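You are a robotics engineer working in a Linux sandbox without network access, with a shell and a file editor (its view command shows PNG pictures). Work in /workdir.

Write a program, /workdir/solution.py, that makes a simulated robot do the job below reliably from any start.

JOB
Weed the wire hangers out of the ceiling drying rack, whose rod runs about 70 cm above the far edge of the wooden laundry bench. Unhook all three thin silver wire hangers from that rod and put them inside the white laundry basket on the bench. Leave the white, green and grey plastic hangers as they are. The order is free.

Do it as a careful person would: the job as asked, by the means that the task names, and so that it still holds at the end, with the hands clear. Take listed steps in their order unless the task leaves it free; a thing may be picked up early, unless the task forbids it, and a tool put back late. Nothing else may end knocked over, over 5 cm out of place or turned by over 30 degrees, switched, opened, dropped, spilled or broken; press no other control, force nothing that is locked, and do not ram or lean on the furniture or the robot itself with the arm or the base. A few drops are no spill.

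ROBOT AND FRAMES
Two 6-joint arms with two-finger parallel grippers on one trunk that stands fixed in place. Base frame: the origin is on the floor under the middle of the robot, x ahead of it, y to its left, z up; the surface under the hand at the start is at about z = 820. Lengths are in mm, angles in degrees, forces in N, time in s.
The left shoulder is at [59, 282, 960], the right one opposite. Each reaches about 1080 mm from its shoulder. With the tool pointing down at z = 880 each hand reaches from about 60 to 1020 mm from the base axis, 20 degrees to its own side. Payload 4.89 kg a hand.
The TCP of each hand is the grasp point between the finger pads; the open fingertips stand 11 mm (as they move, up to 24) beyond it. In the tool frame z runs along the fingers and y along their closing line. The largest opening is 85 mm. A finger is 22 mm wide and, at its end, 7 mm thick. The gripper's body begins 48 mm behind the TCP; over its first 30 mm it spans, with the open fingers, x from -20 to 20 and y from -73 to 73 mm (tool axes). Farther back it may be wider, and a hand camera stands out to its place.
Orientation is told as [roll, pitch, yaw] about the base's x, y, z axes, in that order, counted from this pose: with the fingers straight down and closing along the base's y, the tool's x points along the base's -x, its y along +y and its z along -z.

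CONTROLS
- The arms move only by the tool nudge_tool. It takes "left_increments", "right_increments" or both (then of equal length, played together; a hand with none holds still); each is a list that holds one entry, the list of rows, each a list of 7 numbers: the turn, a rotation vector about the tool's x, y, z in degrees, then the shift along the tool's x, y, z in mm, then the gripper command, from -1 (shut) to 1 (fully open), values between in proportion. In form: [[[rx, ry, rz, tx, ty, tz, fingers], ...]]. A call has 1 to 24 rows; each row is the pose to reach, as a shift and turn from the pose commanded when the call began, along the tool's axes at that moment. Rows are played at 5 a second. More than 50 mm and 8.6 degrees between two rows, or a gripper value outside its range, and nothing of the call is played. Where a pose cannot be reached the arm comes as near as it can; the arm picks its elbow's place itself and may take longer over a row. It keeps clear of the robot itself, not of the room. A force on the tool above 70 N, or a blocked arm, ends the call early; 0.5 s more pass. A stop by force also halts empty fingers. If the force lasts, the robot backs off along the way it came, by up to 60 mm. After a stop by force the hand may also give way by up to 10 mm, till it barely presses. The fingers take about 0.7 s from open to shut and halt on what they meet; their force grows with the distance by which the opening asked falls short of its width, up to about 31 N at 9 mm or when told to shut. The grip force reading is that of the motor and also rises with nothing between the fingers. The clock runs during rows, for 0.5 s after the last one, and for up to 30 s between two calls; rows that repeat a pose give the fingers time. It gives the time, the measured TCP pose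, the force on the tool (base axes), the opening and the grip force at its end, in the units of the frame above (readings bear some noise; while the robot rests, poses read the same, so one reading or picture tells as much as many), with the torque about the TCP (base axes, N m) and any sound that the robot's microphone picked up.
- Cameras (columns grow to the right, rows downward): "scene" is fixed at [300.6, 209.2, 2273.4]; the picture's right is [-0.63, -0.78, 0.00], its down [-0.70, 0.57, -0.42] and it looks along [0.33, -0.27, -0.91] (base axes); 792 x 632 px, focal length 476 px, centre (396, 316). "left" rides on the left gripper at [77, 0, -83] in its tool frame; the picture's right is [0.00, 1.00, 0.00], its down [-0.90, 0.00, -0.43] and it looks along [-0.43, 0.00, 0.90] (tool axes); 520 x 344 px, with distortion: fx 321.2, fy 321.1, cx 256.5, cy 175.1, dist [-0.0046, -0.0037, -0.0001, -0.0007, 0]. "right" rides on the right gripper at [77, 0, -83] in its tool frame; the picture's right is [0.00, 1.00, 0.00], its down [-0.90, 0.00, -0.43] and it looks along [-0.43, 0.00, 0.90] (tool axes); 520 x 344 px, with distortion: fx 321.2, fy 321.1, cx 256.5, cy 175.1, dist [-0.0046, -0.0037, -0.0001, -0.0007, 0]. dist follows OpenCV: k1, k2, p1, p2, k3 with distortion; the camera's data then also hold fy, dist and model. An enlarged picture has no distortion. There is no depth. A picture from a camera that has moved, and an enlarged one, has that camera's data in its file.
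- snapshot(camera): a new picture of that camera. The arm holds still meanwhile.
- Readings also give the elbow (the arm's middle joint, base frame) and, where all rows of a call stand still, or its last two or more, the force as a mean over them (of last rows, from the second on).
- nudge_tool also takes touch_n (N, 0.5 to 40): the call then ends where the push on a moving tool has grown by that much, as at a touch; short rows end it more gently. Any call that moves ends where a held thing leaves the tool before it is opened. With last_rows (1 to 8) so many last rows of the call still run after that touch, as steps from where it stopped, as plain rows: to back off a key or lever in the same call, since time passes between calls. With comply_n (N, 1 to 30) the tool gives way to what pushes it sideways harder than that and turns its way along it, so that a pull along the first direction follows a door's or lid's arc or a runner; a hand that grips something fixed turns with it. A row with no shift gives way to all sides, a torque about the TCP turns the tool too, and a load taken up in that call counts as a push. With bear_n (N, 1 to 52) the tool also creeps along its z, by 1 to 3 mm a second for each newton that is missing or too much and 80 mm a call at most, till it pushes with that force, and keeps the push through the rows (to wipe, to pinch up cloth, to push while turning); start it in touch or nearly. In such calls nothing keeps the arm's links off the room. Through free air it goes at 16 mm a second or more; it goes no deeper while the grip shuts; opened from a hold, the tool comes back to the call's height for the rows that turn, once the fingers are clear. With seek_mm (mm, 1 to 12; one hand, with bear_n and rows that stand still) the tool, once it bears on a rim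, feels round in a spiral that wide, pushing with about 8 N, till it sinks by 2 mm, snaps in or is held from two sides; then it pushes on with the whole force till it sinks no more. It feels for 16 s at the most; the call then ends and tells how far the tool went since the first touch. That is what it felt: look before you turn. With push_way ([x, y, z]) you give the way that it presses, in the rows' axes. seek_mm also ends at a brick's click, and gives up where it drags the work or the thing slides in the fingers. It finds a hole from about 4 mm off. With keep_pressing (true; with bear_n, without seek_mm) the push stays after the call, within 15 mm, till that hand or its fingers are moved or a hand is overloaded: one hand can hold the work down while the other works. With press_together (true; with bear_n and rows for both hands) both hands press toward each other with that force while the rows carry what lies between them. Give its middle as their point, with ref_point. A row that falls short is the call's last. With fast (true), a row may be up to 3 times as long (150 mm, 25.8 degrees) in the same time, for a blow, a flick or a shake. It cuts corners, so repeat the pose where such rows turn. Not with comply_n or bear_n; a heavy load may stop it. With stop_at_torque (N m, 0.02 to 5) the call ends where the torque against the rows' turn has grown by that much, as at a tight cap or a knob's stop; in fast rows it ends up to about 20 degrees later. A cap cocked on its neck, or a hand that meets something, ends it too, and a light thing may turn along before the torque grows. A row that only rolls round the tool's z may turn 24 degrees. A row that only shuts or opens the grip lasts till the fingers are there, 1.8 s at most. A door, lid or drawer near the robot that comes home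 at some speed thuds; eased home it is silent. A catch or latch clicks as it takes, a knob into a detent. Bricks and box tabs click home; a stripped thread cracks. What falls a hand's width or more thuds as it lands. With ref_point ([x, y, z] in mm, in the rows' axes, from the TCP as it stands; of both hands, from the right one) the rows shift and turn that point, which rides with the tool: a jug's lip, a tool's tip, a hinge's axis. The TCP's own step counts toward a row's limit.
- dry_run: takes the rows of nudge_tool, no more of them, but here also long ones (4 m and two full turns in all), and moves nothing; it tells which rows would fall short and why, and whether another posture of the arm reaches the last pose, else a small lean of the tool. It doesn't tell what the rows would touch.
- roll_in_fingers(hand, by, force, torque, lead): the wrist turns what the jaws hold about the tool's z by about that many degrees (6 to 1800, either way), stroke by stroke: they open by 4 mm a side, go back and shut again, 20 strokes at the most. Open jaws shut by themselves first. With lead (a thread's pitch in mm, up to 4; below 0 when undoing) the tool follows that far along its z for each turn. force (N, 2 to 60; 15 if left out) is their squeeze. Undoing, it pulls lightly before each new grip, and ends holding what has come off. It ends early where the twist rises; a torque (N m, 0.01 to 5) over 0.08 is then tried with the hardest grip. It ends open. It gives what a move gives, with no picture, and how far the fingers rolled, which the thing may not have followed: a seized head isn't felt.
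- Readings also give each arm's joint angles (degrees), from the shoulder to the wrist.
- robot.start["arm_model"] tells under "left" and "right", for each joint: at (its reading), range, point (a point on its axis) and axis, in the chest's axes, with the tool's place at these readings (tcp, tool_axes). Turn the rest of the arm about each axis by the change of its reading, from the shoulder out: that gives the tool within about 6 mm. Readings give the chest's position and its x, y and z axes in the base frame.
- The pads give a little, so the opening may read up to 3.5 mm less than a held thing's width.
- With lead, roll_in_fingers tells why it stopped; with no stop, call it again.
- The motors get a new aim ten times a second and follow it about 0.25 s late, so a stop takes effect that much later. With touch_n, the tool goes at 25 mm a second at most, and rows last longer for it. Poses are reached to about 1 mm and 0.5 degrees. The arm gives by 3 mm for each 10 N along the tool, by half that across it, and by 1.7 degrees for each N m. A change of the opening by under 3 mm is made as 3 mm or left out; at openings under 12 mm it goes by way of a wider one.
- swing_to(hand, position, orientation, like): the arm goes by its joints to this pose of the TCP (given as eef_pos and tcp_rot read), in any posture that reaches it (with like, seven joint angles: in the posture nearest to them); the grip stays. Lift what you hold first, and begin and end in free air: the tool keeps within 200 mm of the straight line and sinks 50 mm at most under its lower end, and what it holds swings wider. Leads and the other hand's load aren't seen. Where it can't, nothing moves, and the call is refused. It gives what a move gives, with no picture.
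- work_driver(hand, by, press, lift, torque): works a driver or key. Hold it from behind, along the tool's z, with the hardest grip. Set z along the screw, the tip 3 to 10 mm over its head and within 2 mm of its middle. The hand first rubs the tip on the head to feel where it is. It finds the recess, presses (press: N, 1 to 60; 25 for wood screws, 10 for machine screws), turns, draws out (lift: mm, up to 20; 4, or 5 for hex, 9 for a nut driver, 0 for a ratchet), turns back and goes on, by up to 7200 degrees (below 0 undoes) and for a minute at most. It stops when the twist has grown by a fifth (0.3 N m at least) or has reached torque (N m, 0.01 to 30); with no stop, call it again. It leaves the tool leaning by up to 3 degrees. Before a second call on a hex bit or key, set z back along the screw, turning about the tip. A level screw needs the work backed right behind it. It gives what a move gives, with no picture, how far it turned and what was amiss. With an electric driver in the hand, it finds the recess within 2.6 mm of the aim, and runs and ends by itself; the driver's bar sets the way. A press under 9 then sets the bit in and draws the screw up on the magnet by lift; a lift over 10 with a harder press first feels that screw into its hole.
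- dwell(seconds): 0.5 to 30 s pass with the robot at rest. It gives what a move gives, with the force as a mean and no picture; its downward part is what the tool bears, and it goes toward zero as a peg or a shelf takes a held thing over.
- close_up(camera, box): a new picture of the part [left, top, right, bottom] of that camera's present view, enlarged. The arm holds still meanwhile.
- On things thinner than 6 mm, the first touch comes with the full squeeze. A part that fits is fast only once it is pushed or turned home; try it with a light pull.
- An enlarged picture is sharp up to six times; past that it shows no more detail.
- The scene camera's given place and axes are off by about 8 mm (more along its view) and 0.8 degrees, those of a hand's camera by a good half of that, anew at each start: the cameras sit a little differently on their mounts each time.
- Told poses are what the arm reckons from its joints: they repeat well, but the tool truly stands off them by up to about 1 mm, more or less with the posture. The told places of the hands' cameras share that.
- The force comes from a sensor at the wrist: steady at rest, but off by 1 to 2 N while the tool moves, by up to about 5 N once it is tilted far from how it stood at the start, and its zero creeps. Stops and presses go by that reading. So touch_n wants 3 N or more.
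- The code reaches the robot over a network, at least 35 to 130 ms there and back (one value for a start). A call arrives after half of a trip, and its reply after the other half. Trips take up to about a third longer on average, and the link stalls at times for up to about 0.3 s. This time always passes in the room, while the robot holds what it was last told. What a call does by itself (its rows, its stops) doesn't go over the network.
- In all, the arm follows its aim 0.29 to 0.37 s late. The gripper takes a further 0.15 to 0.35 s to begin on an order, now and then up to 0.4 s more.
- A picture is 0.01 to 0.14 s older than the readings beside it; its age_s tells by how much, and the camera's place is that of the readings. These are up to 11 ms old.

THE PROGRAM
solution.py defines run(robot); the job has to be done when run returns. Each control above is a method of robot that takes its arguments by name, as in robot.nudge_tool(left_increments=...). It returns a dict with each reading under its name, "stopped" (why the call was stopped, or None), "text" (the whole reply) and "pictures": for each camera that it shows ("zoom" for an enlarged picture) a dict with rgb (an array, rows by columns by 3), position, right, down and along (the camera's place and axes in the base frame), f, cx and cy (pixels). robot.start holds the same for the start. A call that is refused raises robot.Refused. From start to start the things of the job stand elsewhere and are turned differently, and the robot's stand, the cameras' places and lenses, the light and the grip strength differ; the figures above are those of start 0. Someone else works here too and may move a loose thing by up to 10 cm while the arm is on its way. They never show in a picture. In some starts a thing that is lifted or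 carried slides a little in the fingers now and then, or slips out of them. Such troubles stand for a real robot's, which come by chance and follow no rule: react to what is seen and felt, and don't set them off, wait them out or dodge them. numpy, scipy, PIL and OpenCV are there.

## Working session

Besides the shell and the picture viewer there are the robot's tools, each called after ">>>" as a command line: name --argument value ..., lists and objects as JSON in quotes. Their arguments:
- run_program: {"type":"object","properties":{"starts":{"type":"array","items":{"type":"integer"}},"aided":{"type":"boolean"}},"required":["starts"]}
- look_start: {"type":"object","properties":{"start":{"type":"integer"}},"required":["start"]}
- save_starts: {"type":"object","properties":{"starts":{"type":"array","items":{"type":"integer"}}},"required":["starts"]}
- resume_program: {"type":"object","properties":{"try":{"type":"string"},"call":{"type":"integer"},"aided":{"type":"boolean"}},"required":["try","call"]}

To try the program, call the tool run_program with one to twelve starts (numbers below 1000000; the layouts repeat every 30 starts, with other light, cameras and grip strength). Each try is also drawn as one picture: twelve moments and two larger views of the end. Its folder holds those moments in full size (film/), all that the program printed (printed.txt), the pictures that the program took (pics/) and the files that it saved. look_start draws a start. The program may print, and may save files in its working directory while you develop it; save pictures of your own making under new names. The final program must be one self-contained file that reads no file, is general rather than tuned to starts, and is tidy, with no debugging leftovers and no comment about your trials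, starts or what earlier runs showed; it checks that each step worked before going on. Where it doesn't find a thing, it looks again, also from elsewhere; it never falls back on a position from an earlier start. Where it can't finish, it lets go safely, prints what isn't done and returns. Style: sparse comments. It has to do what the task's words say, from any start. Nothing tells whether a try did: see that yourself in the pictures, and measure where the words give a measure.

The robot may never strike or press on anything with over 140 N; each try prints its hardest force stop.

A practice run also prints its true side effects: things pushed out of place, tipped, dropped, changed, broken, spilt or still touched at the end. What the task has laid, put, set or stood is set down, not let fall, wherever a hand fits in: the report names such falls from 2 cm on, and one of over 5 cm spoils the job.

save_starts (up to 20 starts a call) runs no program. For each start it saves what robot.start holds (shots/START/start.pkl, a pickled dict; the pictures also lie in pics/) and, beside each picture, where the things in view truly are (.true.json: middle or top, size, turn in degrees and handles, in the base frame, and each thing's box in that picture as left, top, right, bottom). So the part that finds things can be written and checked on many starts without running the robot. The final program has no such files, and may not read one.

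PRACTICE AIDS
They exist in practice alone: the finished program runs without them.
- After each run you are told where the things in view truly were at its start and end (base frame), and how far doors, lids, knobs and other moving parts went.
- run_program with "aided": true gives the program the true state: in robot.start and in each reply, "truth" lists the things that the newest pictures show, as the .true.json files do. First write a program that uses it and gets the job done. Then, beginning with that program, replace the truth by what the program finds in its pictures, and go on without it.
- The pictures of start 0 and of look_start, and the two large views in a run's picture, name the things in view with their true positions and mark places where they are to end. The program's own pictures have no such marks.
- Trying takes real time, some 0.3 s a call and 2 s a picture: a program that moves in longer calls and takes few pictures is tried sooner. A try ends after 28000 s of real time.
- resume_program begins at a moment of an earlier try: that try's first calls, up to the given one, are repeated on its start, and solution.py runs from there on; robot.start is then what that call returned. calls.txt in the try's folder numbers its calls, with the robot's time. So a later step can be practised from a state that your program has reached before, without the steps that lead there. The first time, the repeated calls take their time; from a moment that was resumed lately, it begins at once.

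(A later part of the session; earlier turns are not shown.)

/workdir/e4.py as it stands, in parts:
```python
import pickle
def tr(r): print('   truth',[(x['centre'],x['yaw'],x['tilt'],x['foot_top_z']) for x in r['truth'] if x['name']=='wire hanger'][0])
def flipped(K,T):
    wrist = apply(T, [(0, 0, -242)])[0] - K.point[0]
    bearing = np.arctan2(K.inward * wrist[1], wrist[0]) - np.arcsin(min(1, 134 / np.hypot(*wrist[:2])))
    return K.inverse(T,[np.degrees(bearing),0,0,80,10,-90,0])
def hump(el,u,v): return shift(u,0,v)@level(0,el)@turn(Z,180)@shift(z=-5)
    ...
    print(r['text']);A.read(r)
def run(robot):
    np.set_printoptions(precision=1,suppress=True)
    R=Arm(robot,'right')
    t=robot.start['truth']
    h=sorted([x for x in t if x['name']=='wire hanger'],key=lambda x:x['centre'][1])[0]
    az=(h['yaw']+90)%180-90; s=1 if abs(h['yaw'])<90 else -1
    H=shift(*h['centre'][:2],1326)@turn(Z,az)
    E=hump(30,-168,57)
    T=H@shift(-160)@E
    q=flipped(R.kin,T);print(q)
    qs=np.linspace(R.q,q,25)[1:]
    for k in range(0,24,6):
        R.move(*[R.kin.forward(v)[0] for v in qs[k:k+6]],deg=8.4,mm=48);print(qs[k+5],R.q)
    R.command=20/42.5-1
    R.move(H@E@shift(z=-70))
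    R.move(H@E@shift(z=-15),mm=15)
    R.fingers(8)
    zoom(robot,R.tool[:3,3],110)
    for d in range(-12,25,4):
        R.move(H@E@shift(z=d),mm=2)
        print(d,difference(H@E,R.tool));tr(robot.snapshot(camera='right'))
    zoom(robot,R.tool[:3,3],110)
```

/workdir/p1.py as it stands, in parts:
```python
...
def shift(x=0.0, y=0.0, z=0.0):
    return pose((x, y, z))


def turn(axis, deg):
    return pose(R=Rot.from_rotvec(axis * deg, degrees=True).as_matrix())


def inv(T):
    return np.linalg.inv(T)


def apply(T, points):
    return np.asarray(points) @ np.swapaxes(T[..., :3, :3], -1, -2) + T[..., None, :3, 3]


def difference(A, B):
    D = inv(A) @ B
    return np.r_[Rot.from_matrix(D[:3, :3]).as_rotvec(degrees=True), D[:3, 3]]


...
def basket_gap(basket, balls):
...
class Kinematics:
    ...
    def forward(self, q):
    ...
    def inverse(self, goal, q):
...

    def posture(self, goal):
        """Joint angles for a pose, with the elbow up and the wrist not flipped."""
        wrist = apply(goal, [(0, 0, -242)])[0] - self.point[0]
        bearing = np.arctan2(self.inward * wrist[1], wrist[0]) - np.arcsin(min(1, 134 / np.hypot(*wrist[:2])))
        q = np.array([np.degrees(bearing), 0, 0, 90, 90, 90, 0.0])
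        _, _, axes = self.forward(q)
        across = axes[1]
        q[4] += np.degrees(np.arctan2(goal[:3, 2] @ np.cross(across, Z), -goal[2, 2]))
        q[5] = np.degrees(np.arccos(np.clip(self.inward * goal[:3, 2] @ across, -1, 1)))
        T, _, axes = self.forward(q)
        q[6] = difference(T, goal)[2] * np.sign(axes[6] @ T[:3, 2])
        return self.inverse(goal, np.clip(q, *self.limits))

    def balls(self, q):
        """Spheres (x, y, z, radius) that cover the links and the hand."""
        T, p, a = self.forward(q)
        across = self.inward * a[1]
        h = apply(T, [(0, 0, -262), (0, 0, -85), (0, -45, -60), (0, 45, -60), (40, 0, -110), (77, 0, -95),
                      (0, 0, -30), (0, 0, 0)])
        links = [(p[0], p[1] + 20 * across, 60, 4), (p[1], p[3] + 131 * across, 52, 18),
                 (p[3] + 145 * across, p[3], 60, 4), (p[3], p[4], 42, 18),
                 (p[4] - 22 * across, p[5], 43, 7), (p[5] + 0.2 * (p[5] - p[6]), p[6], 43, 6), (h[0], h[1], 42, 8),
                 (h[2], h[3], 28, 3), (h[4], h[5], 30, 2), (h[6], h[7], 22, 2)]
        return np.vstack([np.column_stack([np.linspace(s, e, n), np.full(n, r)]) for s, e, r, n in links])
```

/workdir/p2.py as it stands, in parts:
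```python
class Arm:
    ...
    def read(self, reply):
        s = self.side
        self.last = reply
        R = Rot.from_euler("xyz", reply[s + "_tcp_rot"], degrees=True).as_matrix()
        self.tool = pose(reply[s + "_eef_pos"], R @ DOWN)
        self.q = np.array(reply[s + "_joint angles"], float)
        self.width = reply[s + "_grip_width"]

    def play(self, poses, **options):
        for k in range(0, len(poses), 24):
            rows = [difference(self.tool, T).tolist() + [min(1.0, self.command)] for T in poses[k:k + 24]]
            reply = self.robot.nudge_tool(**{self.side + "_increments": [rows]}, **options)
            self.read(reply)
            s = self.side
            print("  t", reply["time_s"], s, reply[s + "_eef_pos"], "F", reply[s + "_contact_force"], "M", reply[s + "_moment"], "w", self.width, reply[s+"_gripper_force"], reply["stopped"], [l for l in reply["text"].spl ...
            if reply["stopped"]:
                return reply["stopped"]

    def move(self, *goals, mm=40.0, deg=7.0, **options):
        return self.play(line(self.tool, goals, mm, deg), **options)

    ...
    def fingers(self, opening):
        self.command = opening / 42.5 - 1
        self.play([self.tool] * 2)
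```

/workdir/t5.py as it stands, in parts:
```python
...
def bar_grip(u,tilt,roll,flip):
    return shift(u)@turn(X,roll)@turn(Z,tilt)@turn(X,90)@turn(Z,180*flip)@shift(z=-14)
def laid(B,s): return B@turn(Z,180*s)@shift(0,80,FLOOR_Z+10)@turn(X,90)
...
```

View /workdir/v/a.png

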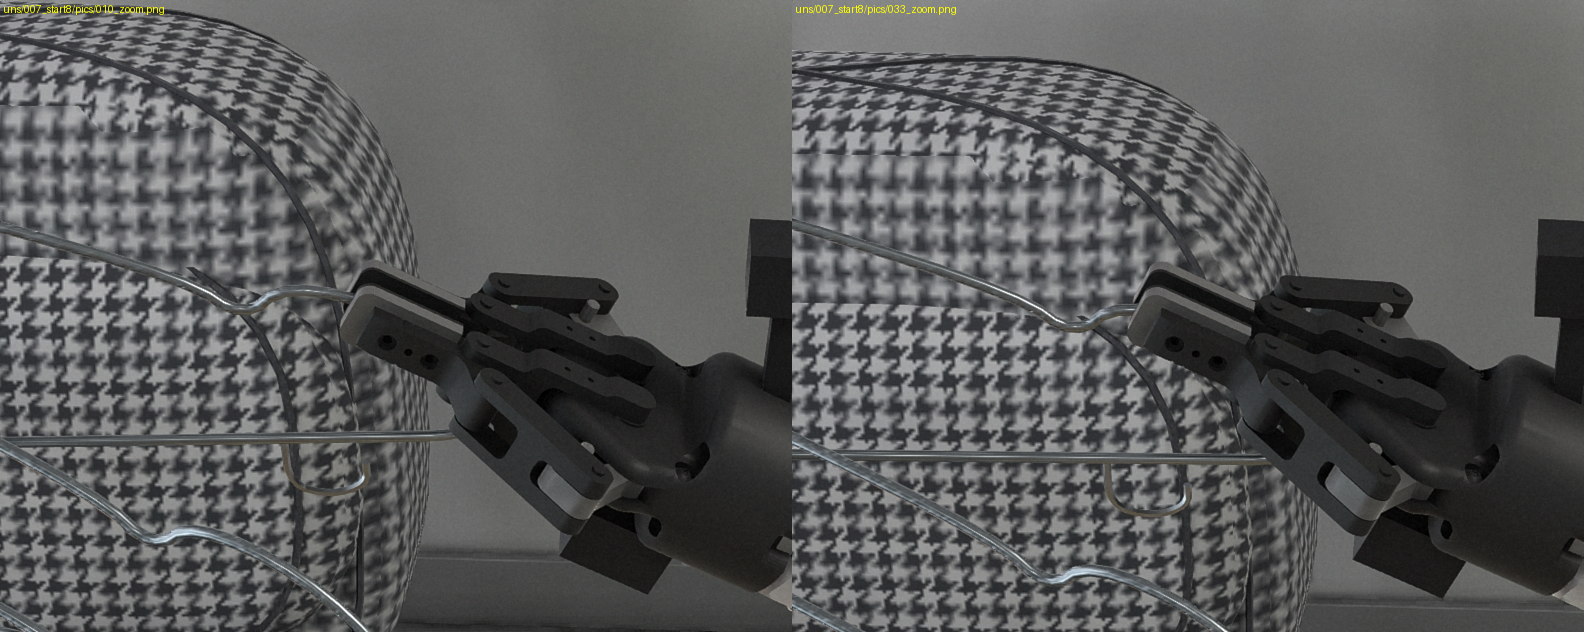

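```bash
cd /workdir; python3 - <<'E'
s=open('e4.py').read()
s=s[:s.index('def run')]
s=s.replace("print('   truth',[","print('   truth',end=' ');print(end=str([").replace("=='wire hanger'][0])","=='wire hanger'][0]))")
s+='''
def run(robot):
    np.set_printoptions(precision=1,suppress=True)
    R=Arm(robot,'right')
    t=robot.start['truth']
    h=sorted([x for x in t if x['name']=='wire hanger'],key=lambda x:x['centre'][1])[0]
    az=(h['yaw']+90)%180-90; s=1 if abs(h['yaw'])<90 else -1
    H=shift(*h['centre'][:2],1326)@turn(Z,az)
    E=hump(24,-164,60)
    q=flipped(R.kin,H@shift(-160)@E)
    R.command=20/42.5-1
    R.move(*[R.kin.forward(v)[0] for v in np.linspace(R.q,q,25)[1:]],deg=8.4,mm=48)
    R.move(H@E@shift(z=-70))
    R.move(H@E,mm=15)
    R.fingers(0)
    print(R.last['right_gripper_force'])
    E=inv(H)@R.tool
    def chk():
        tr(robot.snapshot(camera='right'));print('   expected',apply(R.tool@inv(E),[(0,0,83)]))
    R.move(H@shift(0,0,14)@E,mm=7); chk()
    R.move(*[H@shift(s*u,0,v)@E for u,v in [(0,17),(4,25),(11,32),(24,44),(40,44),(47,27)]],mm=7); chk()
    robot.dwell(seconds=10); chk()
    R.move(H@shift(s*47,0,-42)@E,mm=15);chk()
    R.move(H@shift(-50,0,-45)@E,H@shift(-170,-30,-45)@E,mm=25);chk()
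    R.move(H@shift(-170,-30,-45)@shift(0,0,60)@turn(X,70)@shift(0,0,-60)@E,mm=25);chk()
    robot.dwell(seconds=20); chk()
'''
open('e5.py','w').write(s)
s=open('p2.py').read()
s=s.replace('''            print("  t",''','''            if reply["stopped"] or "heard" in reply["text"] or "leant" in reply["text"]: print("  t",''')
open('p2.py','w').write(s)
E
cat p1.py p2.py e5.py > solution.py
```

```text
(no output)
```

>>> run_program --starts '[8,13,21,22,38,43]' --aided true

```text
start 8: the program ran to its end; ended at 53 s after 18 calls; force stops 0; side effects: wire hanger is still touched; picture: runs/008_start8/film.png
truly, at the start (base frame, mm): wire hanger middle [940.0, -297.0, 1409.0], turned 4.0 degrees; laundry basket middle [380.0, -213.0, 955.0], turned -90.0 degrees; wire hanger middle [940.0, -210.0, 1409.0], turned 163.0 degrees; wire hanger middle [940.0, -141.0, 1409.0], turned -17.0 degrees; plastic hanger middle [940.0, 289.0, 1410.0], turned -175.0 degrees
truly, at the end (base frame, mm): wire hanger middle [774.0, -361.0, 1346.0], turned 4.0 degrees; laundry basket middle [380.0, -213.0, 955.0], turned -90.0 degrees; wire hanger middle [940.0, -210.0, 1409.0], turned 163.0 degrees; wire hanger middle [940.0, -141.0, 1409.0], turned -17.0 degrees; plastic hanger middle [940.0, 289.0, 1410.0], turned -175.0 degrees
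truly, parts that move: right rack extension slides from -190 (shut) to 120 (open) mm: 0 at the start, 0 to 0 on the way, 0 at the end; sock clip turns from 0 (shut) to 30 (open) degrees: -0 at the start, -0 to -0 on the way, -0 at the end; sock clip turns from 0 (shut) to 30 (open) degrees: -0 at the start, -0 to -0 on the way, -0 at the end; sock clip turns from 0 (shut) to 30 (open) degrees: -0 at the start, -0 to -0 on the way, -0 at the end
18.1
   truth ([940.0, -296.0, 1422.0], 4.0, 0, [1311.0, 1533.0])   expected [[ 940.2 -297.1 1421.9]]
   truth ([986.0, -293.0, 1437.0], 4.0, 1, [1326.0, 1548.0])   expected [[ 986.2 -293.9 1437.6]]
   truth ([986.0, -293.0, 1437.0], 4.0, 1, [1326.0, 1547.0])   expected [[ 986.2 -293.9 1437.6]]
   truth ([987.0, -293.0, 1366.0], 4.0, 0, [1255.0, 1477.0])   expected [[ 987.1 -293.5 1366.9]]
   truth ([773.0, -339.0, 1363.0], 4.0, 0, [1252.0, 1474.0])   expected [[ 772.7 -338.8 1363.3]]
   truth ([774.0, -361.0, 1347.0], 4.0, 69, [1304.0, 1390.0])   expected [[ 773.8 -361.5 1349. ]]
   truth ([774.0, -361.0, 1346.0], 4.0, 68, [1299.0, 1393.0])   expected [[ 773.8 -361.5 1349. ]]

start 13: the program ran to its end; ended at 53 s after 18 calls; force stops 0; side effects: wire hanger is still touched; picture: runs/008_start13/film.png
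truly, at the start (base frame, mm): wire hanger middle [940.0, -297.0, 1409.0], turned 4.0 degrees; laundry basket middle [380.0, -176.0, 955.0], turned -90.0 degrees; wire hanger middle [940.0, -210.0, 1409.0], turned 163.0 degrees; wire hanger middle [940.0, -141.0, 1409.0], turned -17.0 degrees; plastic hanger middle [940.0, 289.0, 1410.0], turned -175.0 degrees
truly, at the end (base frame, mm): wire hanger middle [774.0, -361.0, 1349.0], turned 4.0 degrees; laundry basket middle [380.0, -176.0, 955.0], turned -90.0 degrees; wire hanger middle [940.0, -210.0, 1409.0], turned 163.0 degrees; wire hanger middle [940.0, -141.0, 1409.0], turned -17.0 degrees; plastic hanger middle [940.0, 289.0, 1410.0], turned -175.0 degrees
truly, parts that move: right rack extension slides from -190 (shut) to 120 (open) mm: 0 at the start, 0 to 0 on the way, 0 at the end; sock clip turns from 0 (shut) to 30 (open) degrees: -0 at the start, -0 to -0 on the way, -0 at the end; sock clip turns from 0 (shut) to 30 (open) degrees: -0 at the start, -0 to -0 on the way, -0 at the end; sock clip turns from 0 (shut) to 30 (open) degrees: -0 at the start, -0 to -0 on the way, -0 at the end
34.1
   truth ([940.0, -295.0, 1422.0], 4.0, 0, [1311.0, 1533.0])   expected [[ 939.9 -297.  1422.4]]
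   truth ([987.0, -292.0, 1436.0], 4.0, 0, [1326.0, 1546.0])   expected [[ 986.9 -293.8 1436. ]]
   truth ([987.0, -292.0, 1436.0], 4.0, 0, [1326.0, 1546.0])   expected [[ 986.9 -293.8 1436. ]]
   truth ([987.0, -291.0, 1367.0], 4.0, 0, [1257.0, 1477.0])   expected [[ 986.7 -292.6 1367.2]]
   truth ([773.0, -338.0, 1364.0], 4.0, 1, [1254.0, 1474.0])   expected [[ 772.5 -339.3 1363.5]]
   truth ([774.0, -361.0, 1349.0], 4.0, 70, [1309.0, 1389.0])   expected [[ 773.8 -360.5 1348.4]]
   truth ([774.0, -361.0, 1349.0], 4.0, 69, [1307.0, 1392.0])   expected [[ 773.8 -360.5 1348.4]]

start 21: the program ran to its end; ended at 54 s after 18 calls; force stops 0; side effects: wire hanger is still touched; picture: runs/008_start21/film.png
truly, at the start (base frame, mm): wire hanger middle [940.0, -297.0, 1409.0], turned 4.0 degrees; laundry basket middle [380.0, -145.0, 955.0], turned -90.0 degrees; wire hanger middle [940.0, -210.0, 1409.0], turned 163.0 degrees; wire hanger middle [940.0, -141.0, 1409.0], turned -17.0 degrees; peg jaw middle [615.0, -387.0, 825.0], turned to -0.0 degrees (shut 0.0, open 16.0); clothes peg middle [609.0, -393.0, 825.0], turned -15.0 degrees; plastic hanger middle [940.0, 289.0, 1410.0], turned -175.0 degrees; clothes peg middle [692.0, -346.0, 825.0], turned -70.0 degrees
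truly, at the end (base frame, mm): wire hanger middle [774.0, -355.0, 1347.0], turned 6.0 degrees; laundry basket middle [380.0, -145.0, 955.0], turned -90.0 degrees; wire hanger middle [940.0, -210.0, 1409.0], turned 163.0 degrees; wire hanger middle [940.0, -141.0, 1409.0], turned -17.0 degrees; plastic hanger middle [940.0, 289.0, 1410.0], turned -175.0 degrees
truly, parts that move: peg jaw turns from 0 (shut) to 16 (open) degrees: -0 at the start, -0 to -0 on the way, -0 at the end; right rack extension slides from -190 (shut) to 120 (open) mm: 0 at the start, 0 to 0 on the way, 0 at the end
27.4
   truth ([940.0, -296.0, 1422.0], 4.0, 0, [1311.0, 1533.0])   expected [[ 940.1 -296.5 1423. ]]
   truth ([987.0, -294.0, 1432.0], 4.0, 2, [1316.0, 1548.0])   expected [[ 986.8 -294.4 1436.3]]
   truth ([987.0, -294.0, 1432.0], 4.0, 2, [1315.0, 1548.0])   expected [[ 986.8 -294.4 1436.3]]
   truth ([987.0, -294.0, 1361.0], 4.0, 2, [1244.0, 1479.0])   expected [[ 986.9 -293.6 1366. ]]
   truth ([774.0, -339.0, 1358.0], 4.0, 2, [1243.0, 1474.0])   expected [[ 773.3 -339.  1362.9]]
   truth ([773.0, -355.0, 1348.0], 6.0, 70, [1306.0, 1390.0])   expected [[ 773.3 -360.3 1349.8]]
   truth ([774.0, -355.0, 1347.0], 6.0, 69, [1302.0, 1392.0])   expected [[ 773.3 -360.3 1349.8]]

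start 22: the program ran to its end; ended at 54 s after 18 calls; force stops 0; side effects: wire hanger is still touched; picture: runs/008_start22/film.png
truly, at the start (base frame, mm): wire hanger middle [940.0, -297.0, 1409.0], turned 4.0 degrees; laundry basket middle [380.0, -122.0, 955.0], turned -90.0 degrees; wire hanger middle [940.0, -210.0, 1409.0], turned 163.0 degrees; wire hanger middle [940.0, -141.0, 1409.0], turned -17.0 degrees; plastic hanger middle [940.0, 289.0, 1410.0], turned -175.0 degrees
truly, at the end (base frame, mm): wire hanger middle [775.0, -360.0, 1348.0], turned 4.0 degrees; laundry basket middle [380.0, -122.0, 955.0], turned -90.0 degrees; wire hanger middle [940.0, -210.0, 1409.0], turned 163.0 degrees; wire hanger middle [940.0, -141.0, 1409.0], turned -17.0 degrees; plastic hanger middle [940.0, 289.0, 1410.0], turned -175.0 degrees
truly, parts that move: right rack extension slides from -190 (shut) to 120 (open) mm: 0 at the start, 0 to 0 on the way, 0 at the end; sock clip turns from 0 (shut) to 30 (open) degrees: -0 at the start, -0 to -0 on the way, -0 at the end
17.0
   truth ([940.0, -299.0, 1421.0], 4.0, 1, [1309.0, 1533.0])   expected [[ 940.5 -297.9 1421.7]]
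   truth ([986.0, -295.0, 1437.0], 4.0, 1, [1327.0, 1548.0])   expected [[ 985.8 -293.6 1438.3]]
   truth ([986.0, -295.0, 1437.0], 4.0, 1, [1327.0, 1548.0])   expected [[ 985.8 -293.6 1438.3]]
   truth ([987.0, -294.0, 1365.0], 4.0, 1, [1253.0, 1477.0])   expected [[ 986.6 -293.2 1366.3]]
   truth ([773.0, -340.0, 1363.0], 4.0, 1, [1251.0, 1474.0])   expected [[ 772.9 -339.1 1363.5]]
   truth ([775.0, -359.0, 1349.0], 4.0, 68, [1304.0, 1393.0])   expected [[ 774.5 -360.2 1350. ]]
   truth ([775.0, -360.0, 1348.0], 4.0, 68, [1301.0, 1395.0])   expected [[ 774.5 -360.2 1350. ]]

start 38: the program ran to its end; ended at 53 s after 18 calls; force stops 0; side effects: wire hanger is still touched; picture: runs/008_start38/film.png
truly, at the start (base frame, mm): wire hanger middle [940.0, -297.0, 1409.0], turned 4.0 degrees; laundry basket middle [380.0, -213.0, 955.0], turned -90.0 degrees; wire hanger middle [940.0, -211.0, 1409.0], turned 163.0 degrees; wire hanger middle [940.0, -141.0, 1409.0], turned -17.0 degrees; plastic hanger middle [940.0, 289.0, 1410.0], turned -176.0 degrees
truly, at the end (base frame, mm): wire hanger middle [774.0, -360.0, 1347.0], turned 4.0 degrees; laundry basket middle [380.0, -213.0, 955.0], turned -90.0 degrees; wire hanger middle [940.0, -211.0, 1409.0], turned 163.0 degrees; wire hanger middle [940.0, -141.0, 1409.0], turned -17.0 degrees; plastic hanger middle [940.0, 289.0, 1410.0], turned -176.0 degrees
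truly, parts that move: right rack extension slides from -190 (shut) to 120 (open) mm: 0 at the start, 0 to 0 on the way, 0 at the end; rack link turns from -92 (shut) to 92 (open) degrees: 0 at the start, 0 to 0 on the way, 0 at the end
29.3
   truth ([941.0, -298.0, 1424.0], 4.0, 1, [1313.0, 1535.0])   expected [[ 939.9 -297.1 1423.8]]
   truth ([987.0, -295.0, 1436.0], 4.0, 0, [1326.0, 1546.0])   expected [[ 986.8 -294.9 1436. ]]
   truth ([987.0, -295.0, 1436.0], 4.0, 0, [1326.0, 1546.0])   expected [[ 986.8 -294.9 1436. ]]
   truth ([987.0, -294.0, 1366.0], 4.0, 0, [1256.0, 1476.0])   expected [[ 986.7 -293.9 1365.7]]
   truth ([773.0, -339.0, 1364.0], 4.0, 0, [1254.0, 1475.0])   expected [[ 772.8 -338.6 1364.3]]
   truth ([774.0, -360.0, 1347.0], 4.0, 69, [1304.0, 1390.0])   expected [[ 773.5 -359.2 1348.3]]
   truth ([774.0, -360.0, 1347.0], 4.0, 68, [1301.0, 1392.0])   expected [[ 773.5 -359.2 1348.3]]

start 43: the program ran to its end; ended at 54 s after 18 calls; force stops 0; side effects: wire hanger is still touched; picture: runs/008_start43/film.png
truly, at the start (base frame, mm): wire hanger middle [940.0, -297.0, 1409.0], turned 4.0 degrees; laundry basket middle [380.0, -176.0, 955.0], turned -90.0 degrees; wire hanger middle [940.0, -211.0, 1409.0], turned 163.0 degrees; wire hanger middle [940.0, -141.0, 1409.0], turned -17.0 degrees; plastic hanger middle [940.0, 289.0, 1410.0], turned -176.0 degrees
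truly, at the end (base frame, mm): wire hanger middle [774.0, -359.0, 1345.0], turned 4.0 degrees; laundry basket middle [380.0, -176.0, 955.0], turned -90.0 degrees; wire hanger middle [940.0, -211.0, 1409.0], turned 163.0 degrees; wire hanger middle [940.0, -141.0, 1409.0], turned -17.0 degrees; plastic hanger middle [940.0, 289.0, 1410.0], turned -176.0 degrees
truly, parts that move: right rack extension slides from -190 (shut) to 120 (open) mm: 0 at the start, 0 to 0 on the way, 0 at the end
38.5
   truth ([940.0, -297.0, 1424.0], 4.0, 0, [1314.0, 1535.0])   expected [[ 939.9 -297.4 1424.6]]
   truth ([987.0, -294.0, 1436.0], 4.0, 0, [1326.0, 1546.0])   expected [[ 987.3 -293.9 1436.1]]
   truth ([987.0, -294.0, 1436.0], 4.0, 0, [1326.0, 1546.0])   expected [[ 987.3 -293.9 1436.1]]
   truth ([987.0, -294.0, 1366.0], 4.0, 0, [1255.0, 1477.0])   expected [[ 987.  -293.5 1366.2]]
   truth ([772.0, -339.0, 1363.0], 4.0, 0, [1252.0, 1474.0])   expected [[ 772.2 -338.8 1363.5]]
   truth ([774.0, -359.0, 1345.0], 4.0, 64, [1286.0, 1404.0])   expected [[ 773.9 -360.3 1349. ]]
   truth ([774.0, -359.0, 1345.0], 4.0, 63, [1285.0, 1406.0])   expected [[ 773.9 -360.3 1349. ]]
```

```bash
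cd /workdir; python3 - <<'E'
s=open('p1.py').read()
a=s.index('    def posture');b=s.index('    def balls')
s=s[:a]+'''    def posture(self, goal, flipped):
        """Joint angles for a pose, with the wrist bent to one side or the other."""
        wrist = apply(goal, [(0, 0, -242)])[0] - self.point[0]
        bearing = np.arctan2(self.inward * wrist[1], wrist[0]) - np.arcsin(min(1, 134 / np.hypot(*wrist[:2])))
        q = np.array([np.degrees(bearing), 0, 0, 90, 90, 90, 0.0])
        across = self.forward(q)[2][1]
        sign = -1 if flipped else 1
        along = sign * goal[:3, 2]
        q[4] = (np.degrees(np.arctan2(along @ np.cross(across, Z), -along[2])) + 166) % 360 - 76
        q[5] = sign * np.degrees(np.arccos(np.clip(self.inward * goal[:3, 2] @ across, -1, 1)))
        T, points, axes = self.forward(q)
        if np.linalg.norm(points[4] + goal[:3, 3] - T[:3, 3] - points[0]) > 812:
            return None
        q[6] = difference(T, goal)[2] * np.sign(axes[6] @ T[:3, 2])
        return self.inverse(goal, np.clip(q, *self.limits))

'''+s[b:]
open('p1.py','w').write(s)
E
cat > t8.py <<'E'
from t5 import *
d=pickle.load(open(f'shots/1/start.pkl','rb'))
K={k:Kinematics(d,k) for k in('left','right')}
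for b in [(357,-420,89),(530,-51,-12),(357,-350,90),(440,-330,90),(357,-500,90)]:
    B=shift(*b[:2])@turn(Z,b[2]);print(b)
    for k in K:
        res=[]
        for sg,tilt,roll,flip,f in itertools.product((0,1),(-20,-10,0,10,20),(-8,0,8,16,24,32),(0,1),(0,1)):
            q=K[k].posture(laid(B,sg)@bar_grip(0,tilt,roll,flip),f)
            if q is not None: res.append((round(basket_gap(B,K[k].balls(q))),sg,tilt,roll,flip,f,q))
        res.sort(key=lambda r:-r[0])
        print('   ',k,res[:1],[r[:6] for r in res[1:6]],[r for r in res if r[5]][:1])
E
time python3 t8.py
```

```text
(357, -420, 89)
    left [(-11, 0, 0, 0, 0, 0, array([ 67.,  61.,   0.,  40., 101.,  90., -24.]))] [(-11, 0, 0, 0, 1, 0), (-13, 0, 0, 8, 0, 0), (-13, 0, 0, 8, 1, 0), (-20, 0, 0, 16, 0, 0), (-20, 0, 0, 16, 1, 0)] []
    right [(39, 0, -20, 32, 0, 0, array([ -8.,  -2.,   0., 141., 109., 114.,  84.]))] [(39, 0, -20, 32, 1, 0), (27, 0, -20, 24, 0, 0), (27, 0, -20, 24, 1, 0), (25, 0, -10, 32, 0, 0), (25, 0, -10, 32, 1, 0)] [(15, 1, 20, 32, 0, 1, array([ -11.,    6.,    0.,  131.,   -9., -105.,   81.]))]
(530, -51, -12)
    left [(28, 1, -10, 16, 0, 1, array([  36.,   53.,    0.,   53.,  -58.,  -80., -153.]))] [(28, 1, -10, 16, 1, 1), (26, 1, -20, 16, 0, 1), (26, 1, -20, 16, 1, 1), (17, 1, -20, 24, 0, 1), (16, 1, -20, 24, 1, 1)] [(28, 1, -10, 16, 0, 1, array([  36.,   53.,    0.,   53.,  -58.,  -80., -153.]))]
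    right [(40, 0, 10, 24, 0, 1, array([ 26.,  41.,   0.,  76., -40., -78.,  43.]))] [(40, 0, 10, 24, 1, 1), (38, 0, 20, 24, 0, 1), (38, 0, 20, 24, 1, 1), (31, 0, 0, 24, 0, 1), (31, 0, 0, 24, 1, 1)] [(40, 0, 10, 24, 0, 1, array([ 26.,  41.,   0.,  76., -40., -78.,  43.]))]
(357, -350, 90)
    left [(16, 0, 10, 8, 0, 0, array([ 64.,  58.,   0.,  44.,  89.,  87., -27.]))] [(15, 0, 10, 8, 1, 0), (14, 0, 0, 8, 0, 0), (14, 0, 0, 8, 1, 0), (10, 0, 0, 16, 0, 0), (10, 0, 0, 16, 1, 0)] [(-38, 1, 20, 32, 0, 1, array([  59.,   72.,    0.,   17.,  -56., -105.,  -41.]))]
    right [(50, 0, -20, 32, 0, 0, array([  4.,   1.,   0., 137., 105., 108.,  93.]))] [(50, 0, -20, 32, 1, 0), (47, 0, -10, 32, 0, 0), (47, 0, -10, 32, 1, 0), (39, 0, -10, 24, 0, 0), (39, 0, -10, 24, 1, 0)] [(39, 1, 20, 32, 0, 1, array([   5.,   11.,    0.,  126.,  -13., -113.,   95.]))]
(440, -330, 90)
    left [(11, 0, 0, 8, 0, 0, array([ 56.,  53.,   0.,  55., 103.,  83., -34.]))] [(11, 0, 0, 8, 1, 0), (11, 0, 10, 8, 0, 0), (11, 0, 10, 8, 1, 0), (7, 0, 0, 16, 0, 0), (7, 0, 0, 16, 1, 0)] []
    right [(52, 0, -10, 32, 0, 0, array([  0.,  10.,   0., 125., 103., 100.,  90.]))] [(52, 0, -10, 32, 1, 0), (52, 0, 0, 32, 0, 0), (52, 0, 0, 32, 1, 0), (52, 0, 10, 32, 0, 0), (52, 0, 10, 32, 1, 0)] [(52, 1, 0, 32, 0, 1, array([ -8.,  14.,   0., 118., -16., -86.,  83.]))]
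(357, -500, 90)
    left [(-37, 0, -20, 32, 0, 0, array([ 59.,  72.,   0.,  27., 101.,  53., -24.]))] [(-37, 0, -20, 32, 1, 0), (-37, 1, 20, 8, 0, 0), (-37, 1, 20, 8, 1, 0), (-37, 1, 20, 32, 0, 0), (-37, 1, 20, 32, 1, 0)] []
    right [(8, 0, -20, 32, 0, 0, array([-22.,  -3.,   0., 144., 118., 120.,  69.]))] [(8, 0, -20, 32, 1, 0), (0, 1, 20, 0, 0, 0), (0, 1, 20, 0, 1, 0), (-1, 0, -20, 24, 0, 0), (-1, 0, -20, 24, 1, 0)] [(-24, 1, 20, 32, 0, 1, array([-31.,   3.,   0., 134.,  -7., -92.,  64.]))]
real	0m6.978s
user	0m6.947s
sys	0m0.072s
```

```bash
cd /workdir && ls && cat p1.py && cat p2.py && cat e5.py
```

```text
base.py
e1.py
e2.py
e3.py
e4.py
e5.py
mont.py
p1.py
p2.py
pics
runs
shots
solution.py
start0
t1.py
t2.py
t3.py
t4.py
t5.py
t6.py
t7.py
t8.py
v
import itertools

import cv2
import numpy as np
from scipy.spatial.transform import Rotation as Rot

X, Y, Z = np.eye(3)
DOWN = np.diag([-1.0, 1.0, -1.0])
BENCH_Z = 820.0
FLOOR_Z, RIM_Z = BENCH_Z + 7, BENCH_Z + 270


class Trouble(Exception):
    pass


# ---------------------------------------------------------------- geometry

def unit(v):
    v = np.asarray(v, float)
    return v / np.maximum(np.linalg.norm(v, axis=-1, keepdims=True), 1e-9)


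def pose(p=(0, 0, 0), R=None):
    T = np.eye(4)
    T[:3, 3] = p
    if R is not None:
        T[:3, :3] = R
    return T


def shift(x=0.0, y=0.0, z=0.0):
    return pose((x, y, z))


def turn(axis, deg):
    return pose(R=Rot.from_rotvec(axis * deg, degrees=True).as_matrix())


def inv(T):
    return np.linalg.inv(T)


def apply(T, points):
    return np.asarray(points) @ np.swapaxes(T[..., :3, :3], -1, -2) + T[..., None, :3, 3]


def difference(A, B):
    D = inv(A) @ B
    return np.r_[Rot.from_matrix(D[:3, :3]).as_rotvec(degrees=True), D[:3, 3]]


def offset(d):
    return pose(d[3:], Rot.from_rotvec(d[:3], degrees=True).as_matrix())


def apart(A, B):
    d = difference(A, B)
    return np.linalg.norm(d[3:]), np.linalg.norm(d[:3])


def line(start, goals, mm, deg):
    poses = []
    for goal in goals:
        length, angle = apart(start, goal)
        n = int(max(1, np.ceil(length / mm), np.ceil(angle / deg)))
        poses += [start @ offset(difference(start, goal) * k / n) for k in range(1, n + 1)]
        start = goal
    return poses


def level(az, el=0.0):
    """Fingers toward that bearing and elevation, closing sideways, camera underneath."""
    return turn(Z, az) @ turn(Y, -90 - el) @ pose(R=DOWN)


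def basket_gap(basket, balls):
    p = apply(inv(basket), balls[:, :3])
    height = np.clip(p[:, 2], FLOOR_Z, RIM_Z - 9)
    t = (height - FLOOR_Z) / (RIM_Z - FLOOR_Z)
    lip = 9.0 * (t > 0.85)
    q = np.abs(p[:, :2]) - np.column_stack([156 + 28 * t, 61 + 28 * t])
    side = np.linalg.norm(np.maximum(q, 0), axis=1) + np.minimum(q.max(1), 0) - 88 - lip
    return (np.hypot(side, p[:, 2] - height) - lip - balls[:, 3]).min()


def ball_gap(a, b):
    return (np.linalg.norm(a[:, None, :3] - b[:, :3], axis=2) - a[:, None, 3] - b[:, 3]).min()


# ---------------------------------------------------------------- arms

class Kinematics:
    def __init__(self, start, side):
        m = {k: np.array(v, float) for k, v in start["arm_model"][side].items()}
        chest = pose(start["chest position"], np.transpose(start["chest axes"]))
        self.at = m["at"]
        self.limits = m["range"].T + np.outer([3, -3], m["range"][:, 1] > 0)
        self.point = apply(chest, m["point"])
        self.axis = unit(m["axis"] @ chest[:3, :3].T)
        self.tool = chest @ pose(m["tcp"], Rot.from_matrix(m["tool_axes"].T).as_matrix())
        self.inward = -1.0 if side == "left" else 1.0

    def forward(self, q):
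        turns = Rot.from_rotvec(self.axis * np.radians(q - self.at)[:, None]).as_matrix()
        R, t = np.eye(3), np.zeros(3)
        points, axes = [], []
        for p, a, T in zip(self.point, self.axis, turns):
            points.append(R @ p + t)
            axes.append(R @ a)
            t = t + R @ (p - T @ p)
            R = R @ T
        return pose(t, R) @ self.tool, np.array(points), np.array(axes)

    def inverse(self, goal, q):
        q = np.array(q, float)
        for _ in range(40):
            T, points, axes = self.forward(q)
            err = np.r_[goal[:3, 3] - T[:3, 3], 200 * Rot.from_matrix(goal[:3, :3] @ T[:3, :3].T).as_rotvec()]
            if np.linalg.norm(err) < 0.5:
                return q
            J = np.vstack([np.cross(axes, T[:3, 3] - points).T, 200 * axes.T])
            dq = np.degrees(np.linalg.solve(J.T @ J + 25 * np.eye(7), J.T @ err))
            q = np.clip(q + dq * min(1, 20 / np.abs(dq).max()), *self.limits)
        return None

    def posture(self, goal, flipped):
        """Joint angles for a pose, with the wrist bent to one side or the other."""
        wrist = apply(goal, [(0, 0, -242)])[0] - self.point[0]
        bearing = np.arctan2(self.inward * wrist[1], wrist[0]) - np.arcsin(min(1, 134 / np.hypot(*wrist[:2])))
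        q = np.array([np.degrees(bearing), 0, 0, 90, 90, 90, 0.0])
        across = self.forward(q)[2][1]
        sign = -1 if flipped else 1
        along = sign * goal[:3, 2]
        q[4] = (np.degrees(np.arctan2(along @ np.cross(across, Z), -along[2])) + 166) % 360 - 76
        q[5] = sign * np.degrees(np.arccos(np.clip(self.inward * goal[:3, 2] @ across, -1, 1)))
        T, points, axes = self.forward(q)
        if np.linalg.norm(points[4] + goal[:3, 3] - T[:3, 3] - points[0]) > 812:
            return None
        q[6] = difference(T, goal)[2] * np.sign(axes[6] @ T[:3, 2])
        return self.inverse(goal, np.clip(q, *self.limits))

    def balls(self, q):
        """Spheres (x, y, z, radius) that cover the links and the hand."""
        T, p, a = self.forward(q)
        across = self.inward * a[1]
        h = apply(T, [(0, 0, -262), (0, 0, -85), (0, -45, -60), (0, 45, -60), (40, 0, -110), (77, 0, -95),
                      (0, 0, -30), (0, 0, 0)])
        links = [(p[0], p[1] + 20 * across, 60, 4), (p[1], p[3] + 131 * across, 52, 18),
                 (p[3] + 145 * across, p[3], 60, 4), (p[3], p[4], 42, 18),
                 (p[4] - 22 * across, p[5], 43, 7), (p[5] + 0.2 * (p[5] - p[6]), p[6], 43, 6), (h[0], h[1], 42, 8),
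                 (h[2], h[3], 28, 3), (h[4], h[5], 30, 2), (h[6], h[7], 22, 2)]
        return np.vstack([np.column_stack([np.linspace(s, e, n), np.full(n, r)]) for s, e, r, n in links])


class Arm:
    def __init__(self, robot, side):
        self.robot, self.side = robot, side
        self.kin = Kinematics(robot.start, side)
        self.read(robot.start)
        self.command = self.width / 42.5 - 1 if self.width > 8 else -1.0

    def read(self, reply):
        s = self.side
        self.last = reply
        R = Rot.from_euler("xyz", reply[s + "_tcp_rot"], degrees=True).as_matrix()
        self.tool = pose(reply[s + "_eef_pos"], R @ DOWN)
        self.q = np.array(reply[s + "_joint angles"], float)
        self.width = reply[s + "_grip_width"]

    def play(self, poses, **options):
        for k in range(0, len(poses), 24):
            rows = [difference(self.tool, T).tolist() + [min(1.0, self.command)] for T in poses[k:k + 24]]
            reply = self.robot.nudge_tool(**{self.side + "_increments": [rows]}, **options)
            self.read(reply)
            s = self.side
            if reply["stopped"] or "heard" in reply["text"] or "leant" in reply["text"]: print("  t", reply["time_s"], s, reply[s + "_eef_pos"], "F", reply[s + "_contact_force"], "M", reply[s + "_moment"], "w", self.width, reply[s+"_gripper_force"], reply["stopped"], [l for l in reply["text"].split("\n") if not l.startswith(("left_", "right_", "chest", "time_s")) and "joints allow" not in l])
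            if reply["stopped"]:
                return reply["stopped"]

    def move(self, *goals, mm=40.0, deg=7.0, **options):
        return self.play(line(self.tool, goals, mm, deg), **options)

    def swing(self, goal, mm=40.0, deg=7.0):
        q = self.kin.posture(goal)
        n = int(np.abs(q - self.q).max() / 9) + 1
        via = [self.kin.forward(v)[0] for v in np.linspace(self.q, q, n + 1)[1:-1]]
        return self.move(*via, goal, mm=mm, deg=deg)

    def fingers(self, opening):
        self.command = opening / 42.5 - 1
        self.play([self.tool] * 2)
import pickle
def tr(r): print('   truth',end=' ');print(end=str([(x['centre'],x['yaw'],x['tilt'],x['foot_top_z']) for x in r['truth'] if x['name']=='wire hanger'][0]))
def flipped(K,T):
    wrist = apply(T, [(0, 0, -242)])[0] - K.point[0]
    bearing = np.arctan2(K.inward * wrist[1], wrist[0]) - np.arcsin(min(1, 134 / np.hypot(*wrist[:2])))
    return K.inverse(T,[np.degrees(bearing),0,0,80,10,-90,0])
def hump(el,u,v): return shift(u,0,v)@level(0,el)@turn(Z,180)@shift(z=-5)
def zoom(robot,P,half):
    c=robot.start['pictures']['scene']
    d=np.array(P)-c['position']; z=d@c['along']
    u,v=c['cx']+c['f']*(d@c['right'])/z, c['cy']+c['f']*(d@c['down'])/z
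    h=c['f']*half/z
    return robot.close_up(camera='scene',box=[int(max(0,u-h*1.25)),int(max(0,v-h)),int(min(792,u+h*1.25)),int(min(632,v+h))])
def swing_to(A,T,q):
    r=A.robot.swing_to(hand=A.side,position=T[:3,3].tolist(),orientation=Rot.from_matrix(T[:3,:3]@DOWN).as_euler('xyz',degrees=True).tolist(),like=q.tolist())
    print(r['text']);A.read(r)

def run(robot):
    np.set_printoptions(precision=1,suppress=True)
    R=Arm(robot,'right')
    t=robot.start['truth']
    h=sorted([x for x in t if x['name']=='wire hanger'],key=lambda x:x['centre'][1])[0]
    az=(h['yaw']+90)%180-90; s=1 if abs(h['yaw'])<90 else -1
    H=shift(*h['centre'][:2],1326)@turn(Z,az)
    E=hump(24,-164,60)
    q=flipped(R.kin,H@shift(-160)@E)
    R.command=20/42.5-1
    R.move(*[R.kin.forward(v)[0] for v in np.linspace(R.q,q,25)[1:]],deg=8.4,mm=48)
    R.move(H@E@shift(z=-70))
    R.move(H@E,mm=15)
    R.fingers(0)
    print(R.last['right_gripper_force'])
    E=inv(H)@R.tool
    def chk():
        tr(robot.snapshot(camera='right'));print('   expected',apply(R.tool@inv(E),[(0,0,83)]))
    R.move(H@shift(0,0,14)@E,mm=7); chk()
    R.move(*[H@shift(s*u,0,v)@E for u,v in [(0,17),(4,25),(11,32),(24,44),(40,44),(47,27)]],mm=7); chk()
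    robot.dwell(seconds=10); chk()
    R.move(H@shift(s*47,0,-42)@E,mm=15);chk()
    R.move(H@shift(-50,0,-45)@E,H@shift(-170,-30,-45)@E,mm=25);chk()
    R.move(H@shift(-170,-30,-45)@shift(0,0,60)@turn(X,70)@shift(0,0,-60)@E,mm=25);chk()
    robot.dwell(seconds=20); chk()
```

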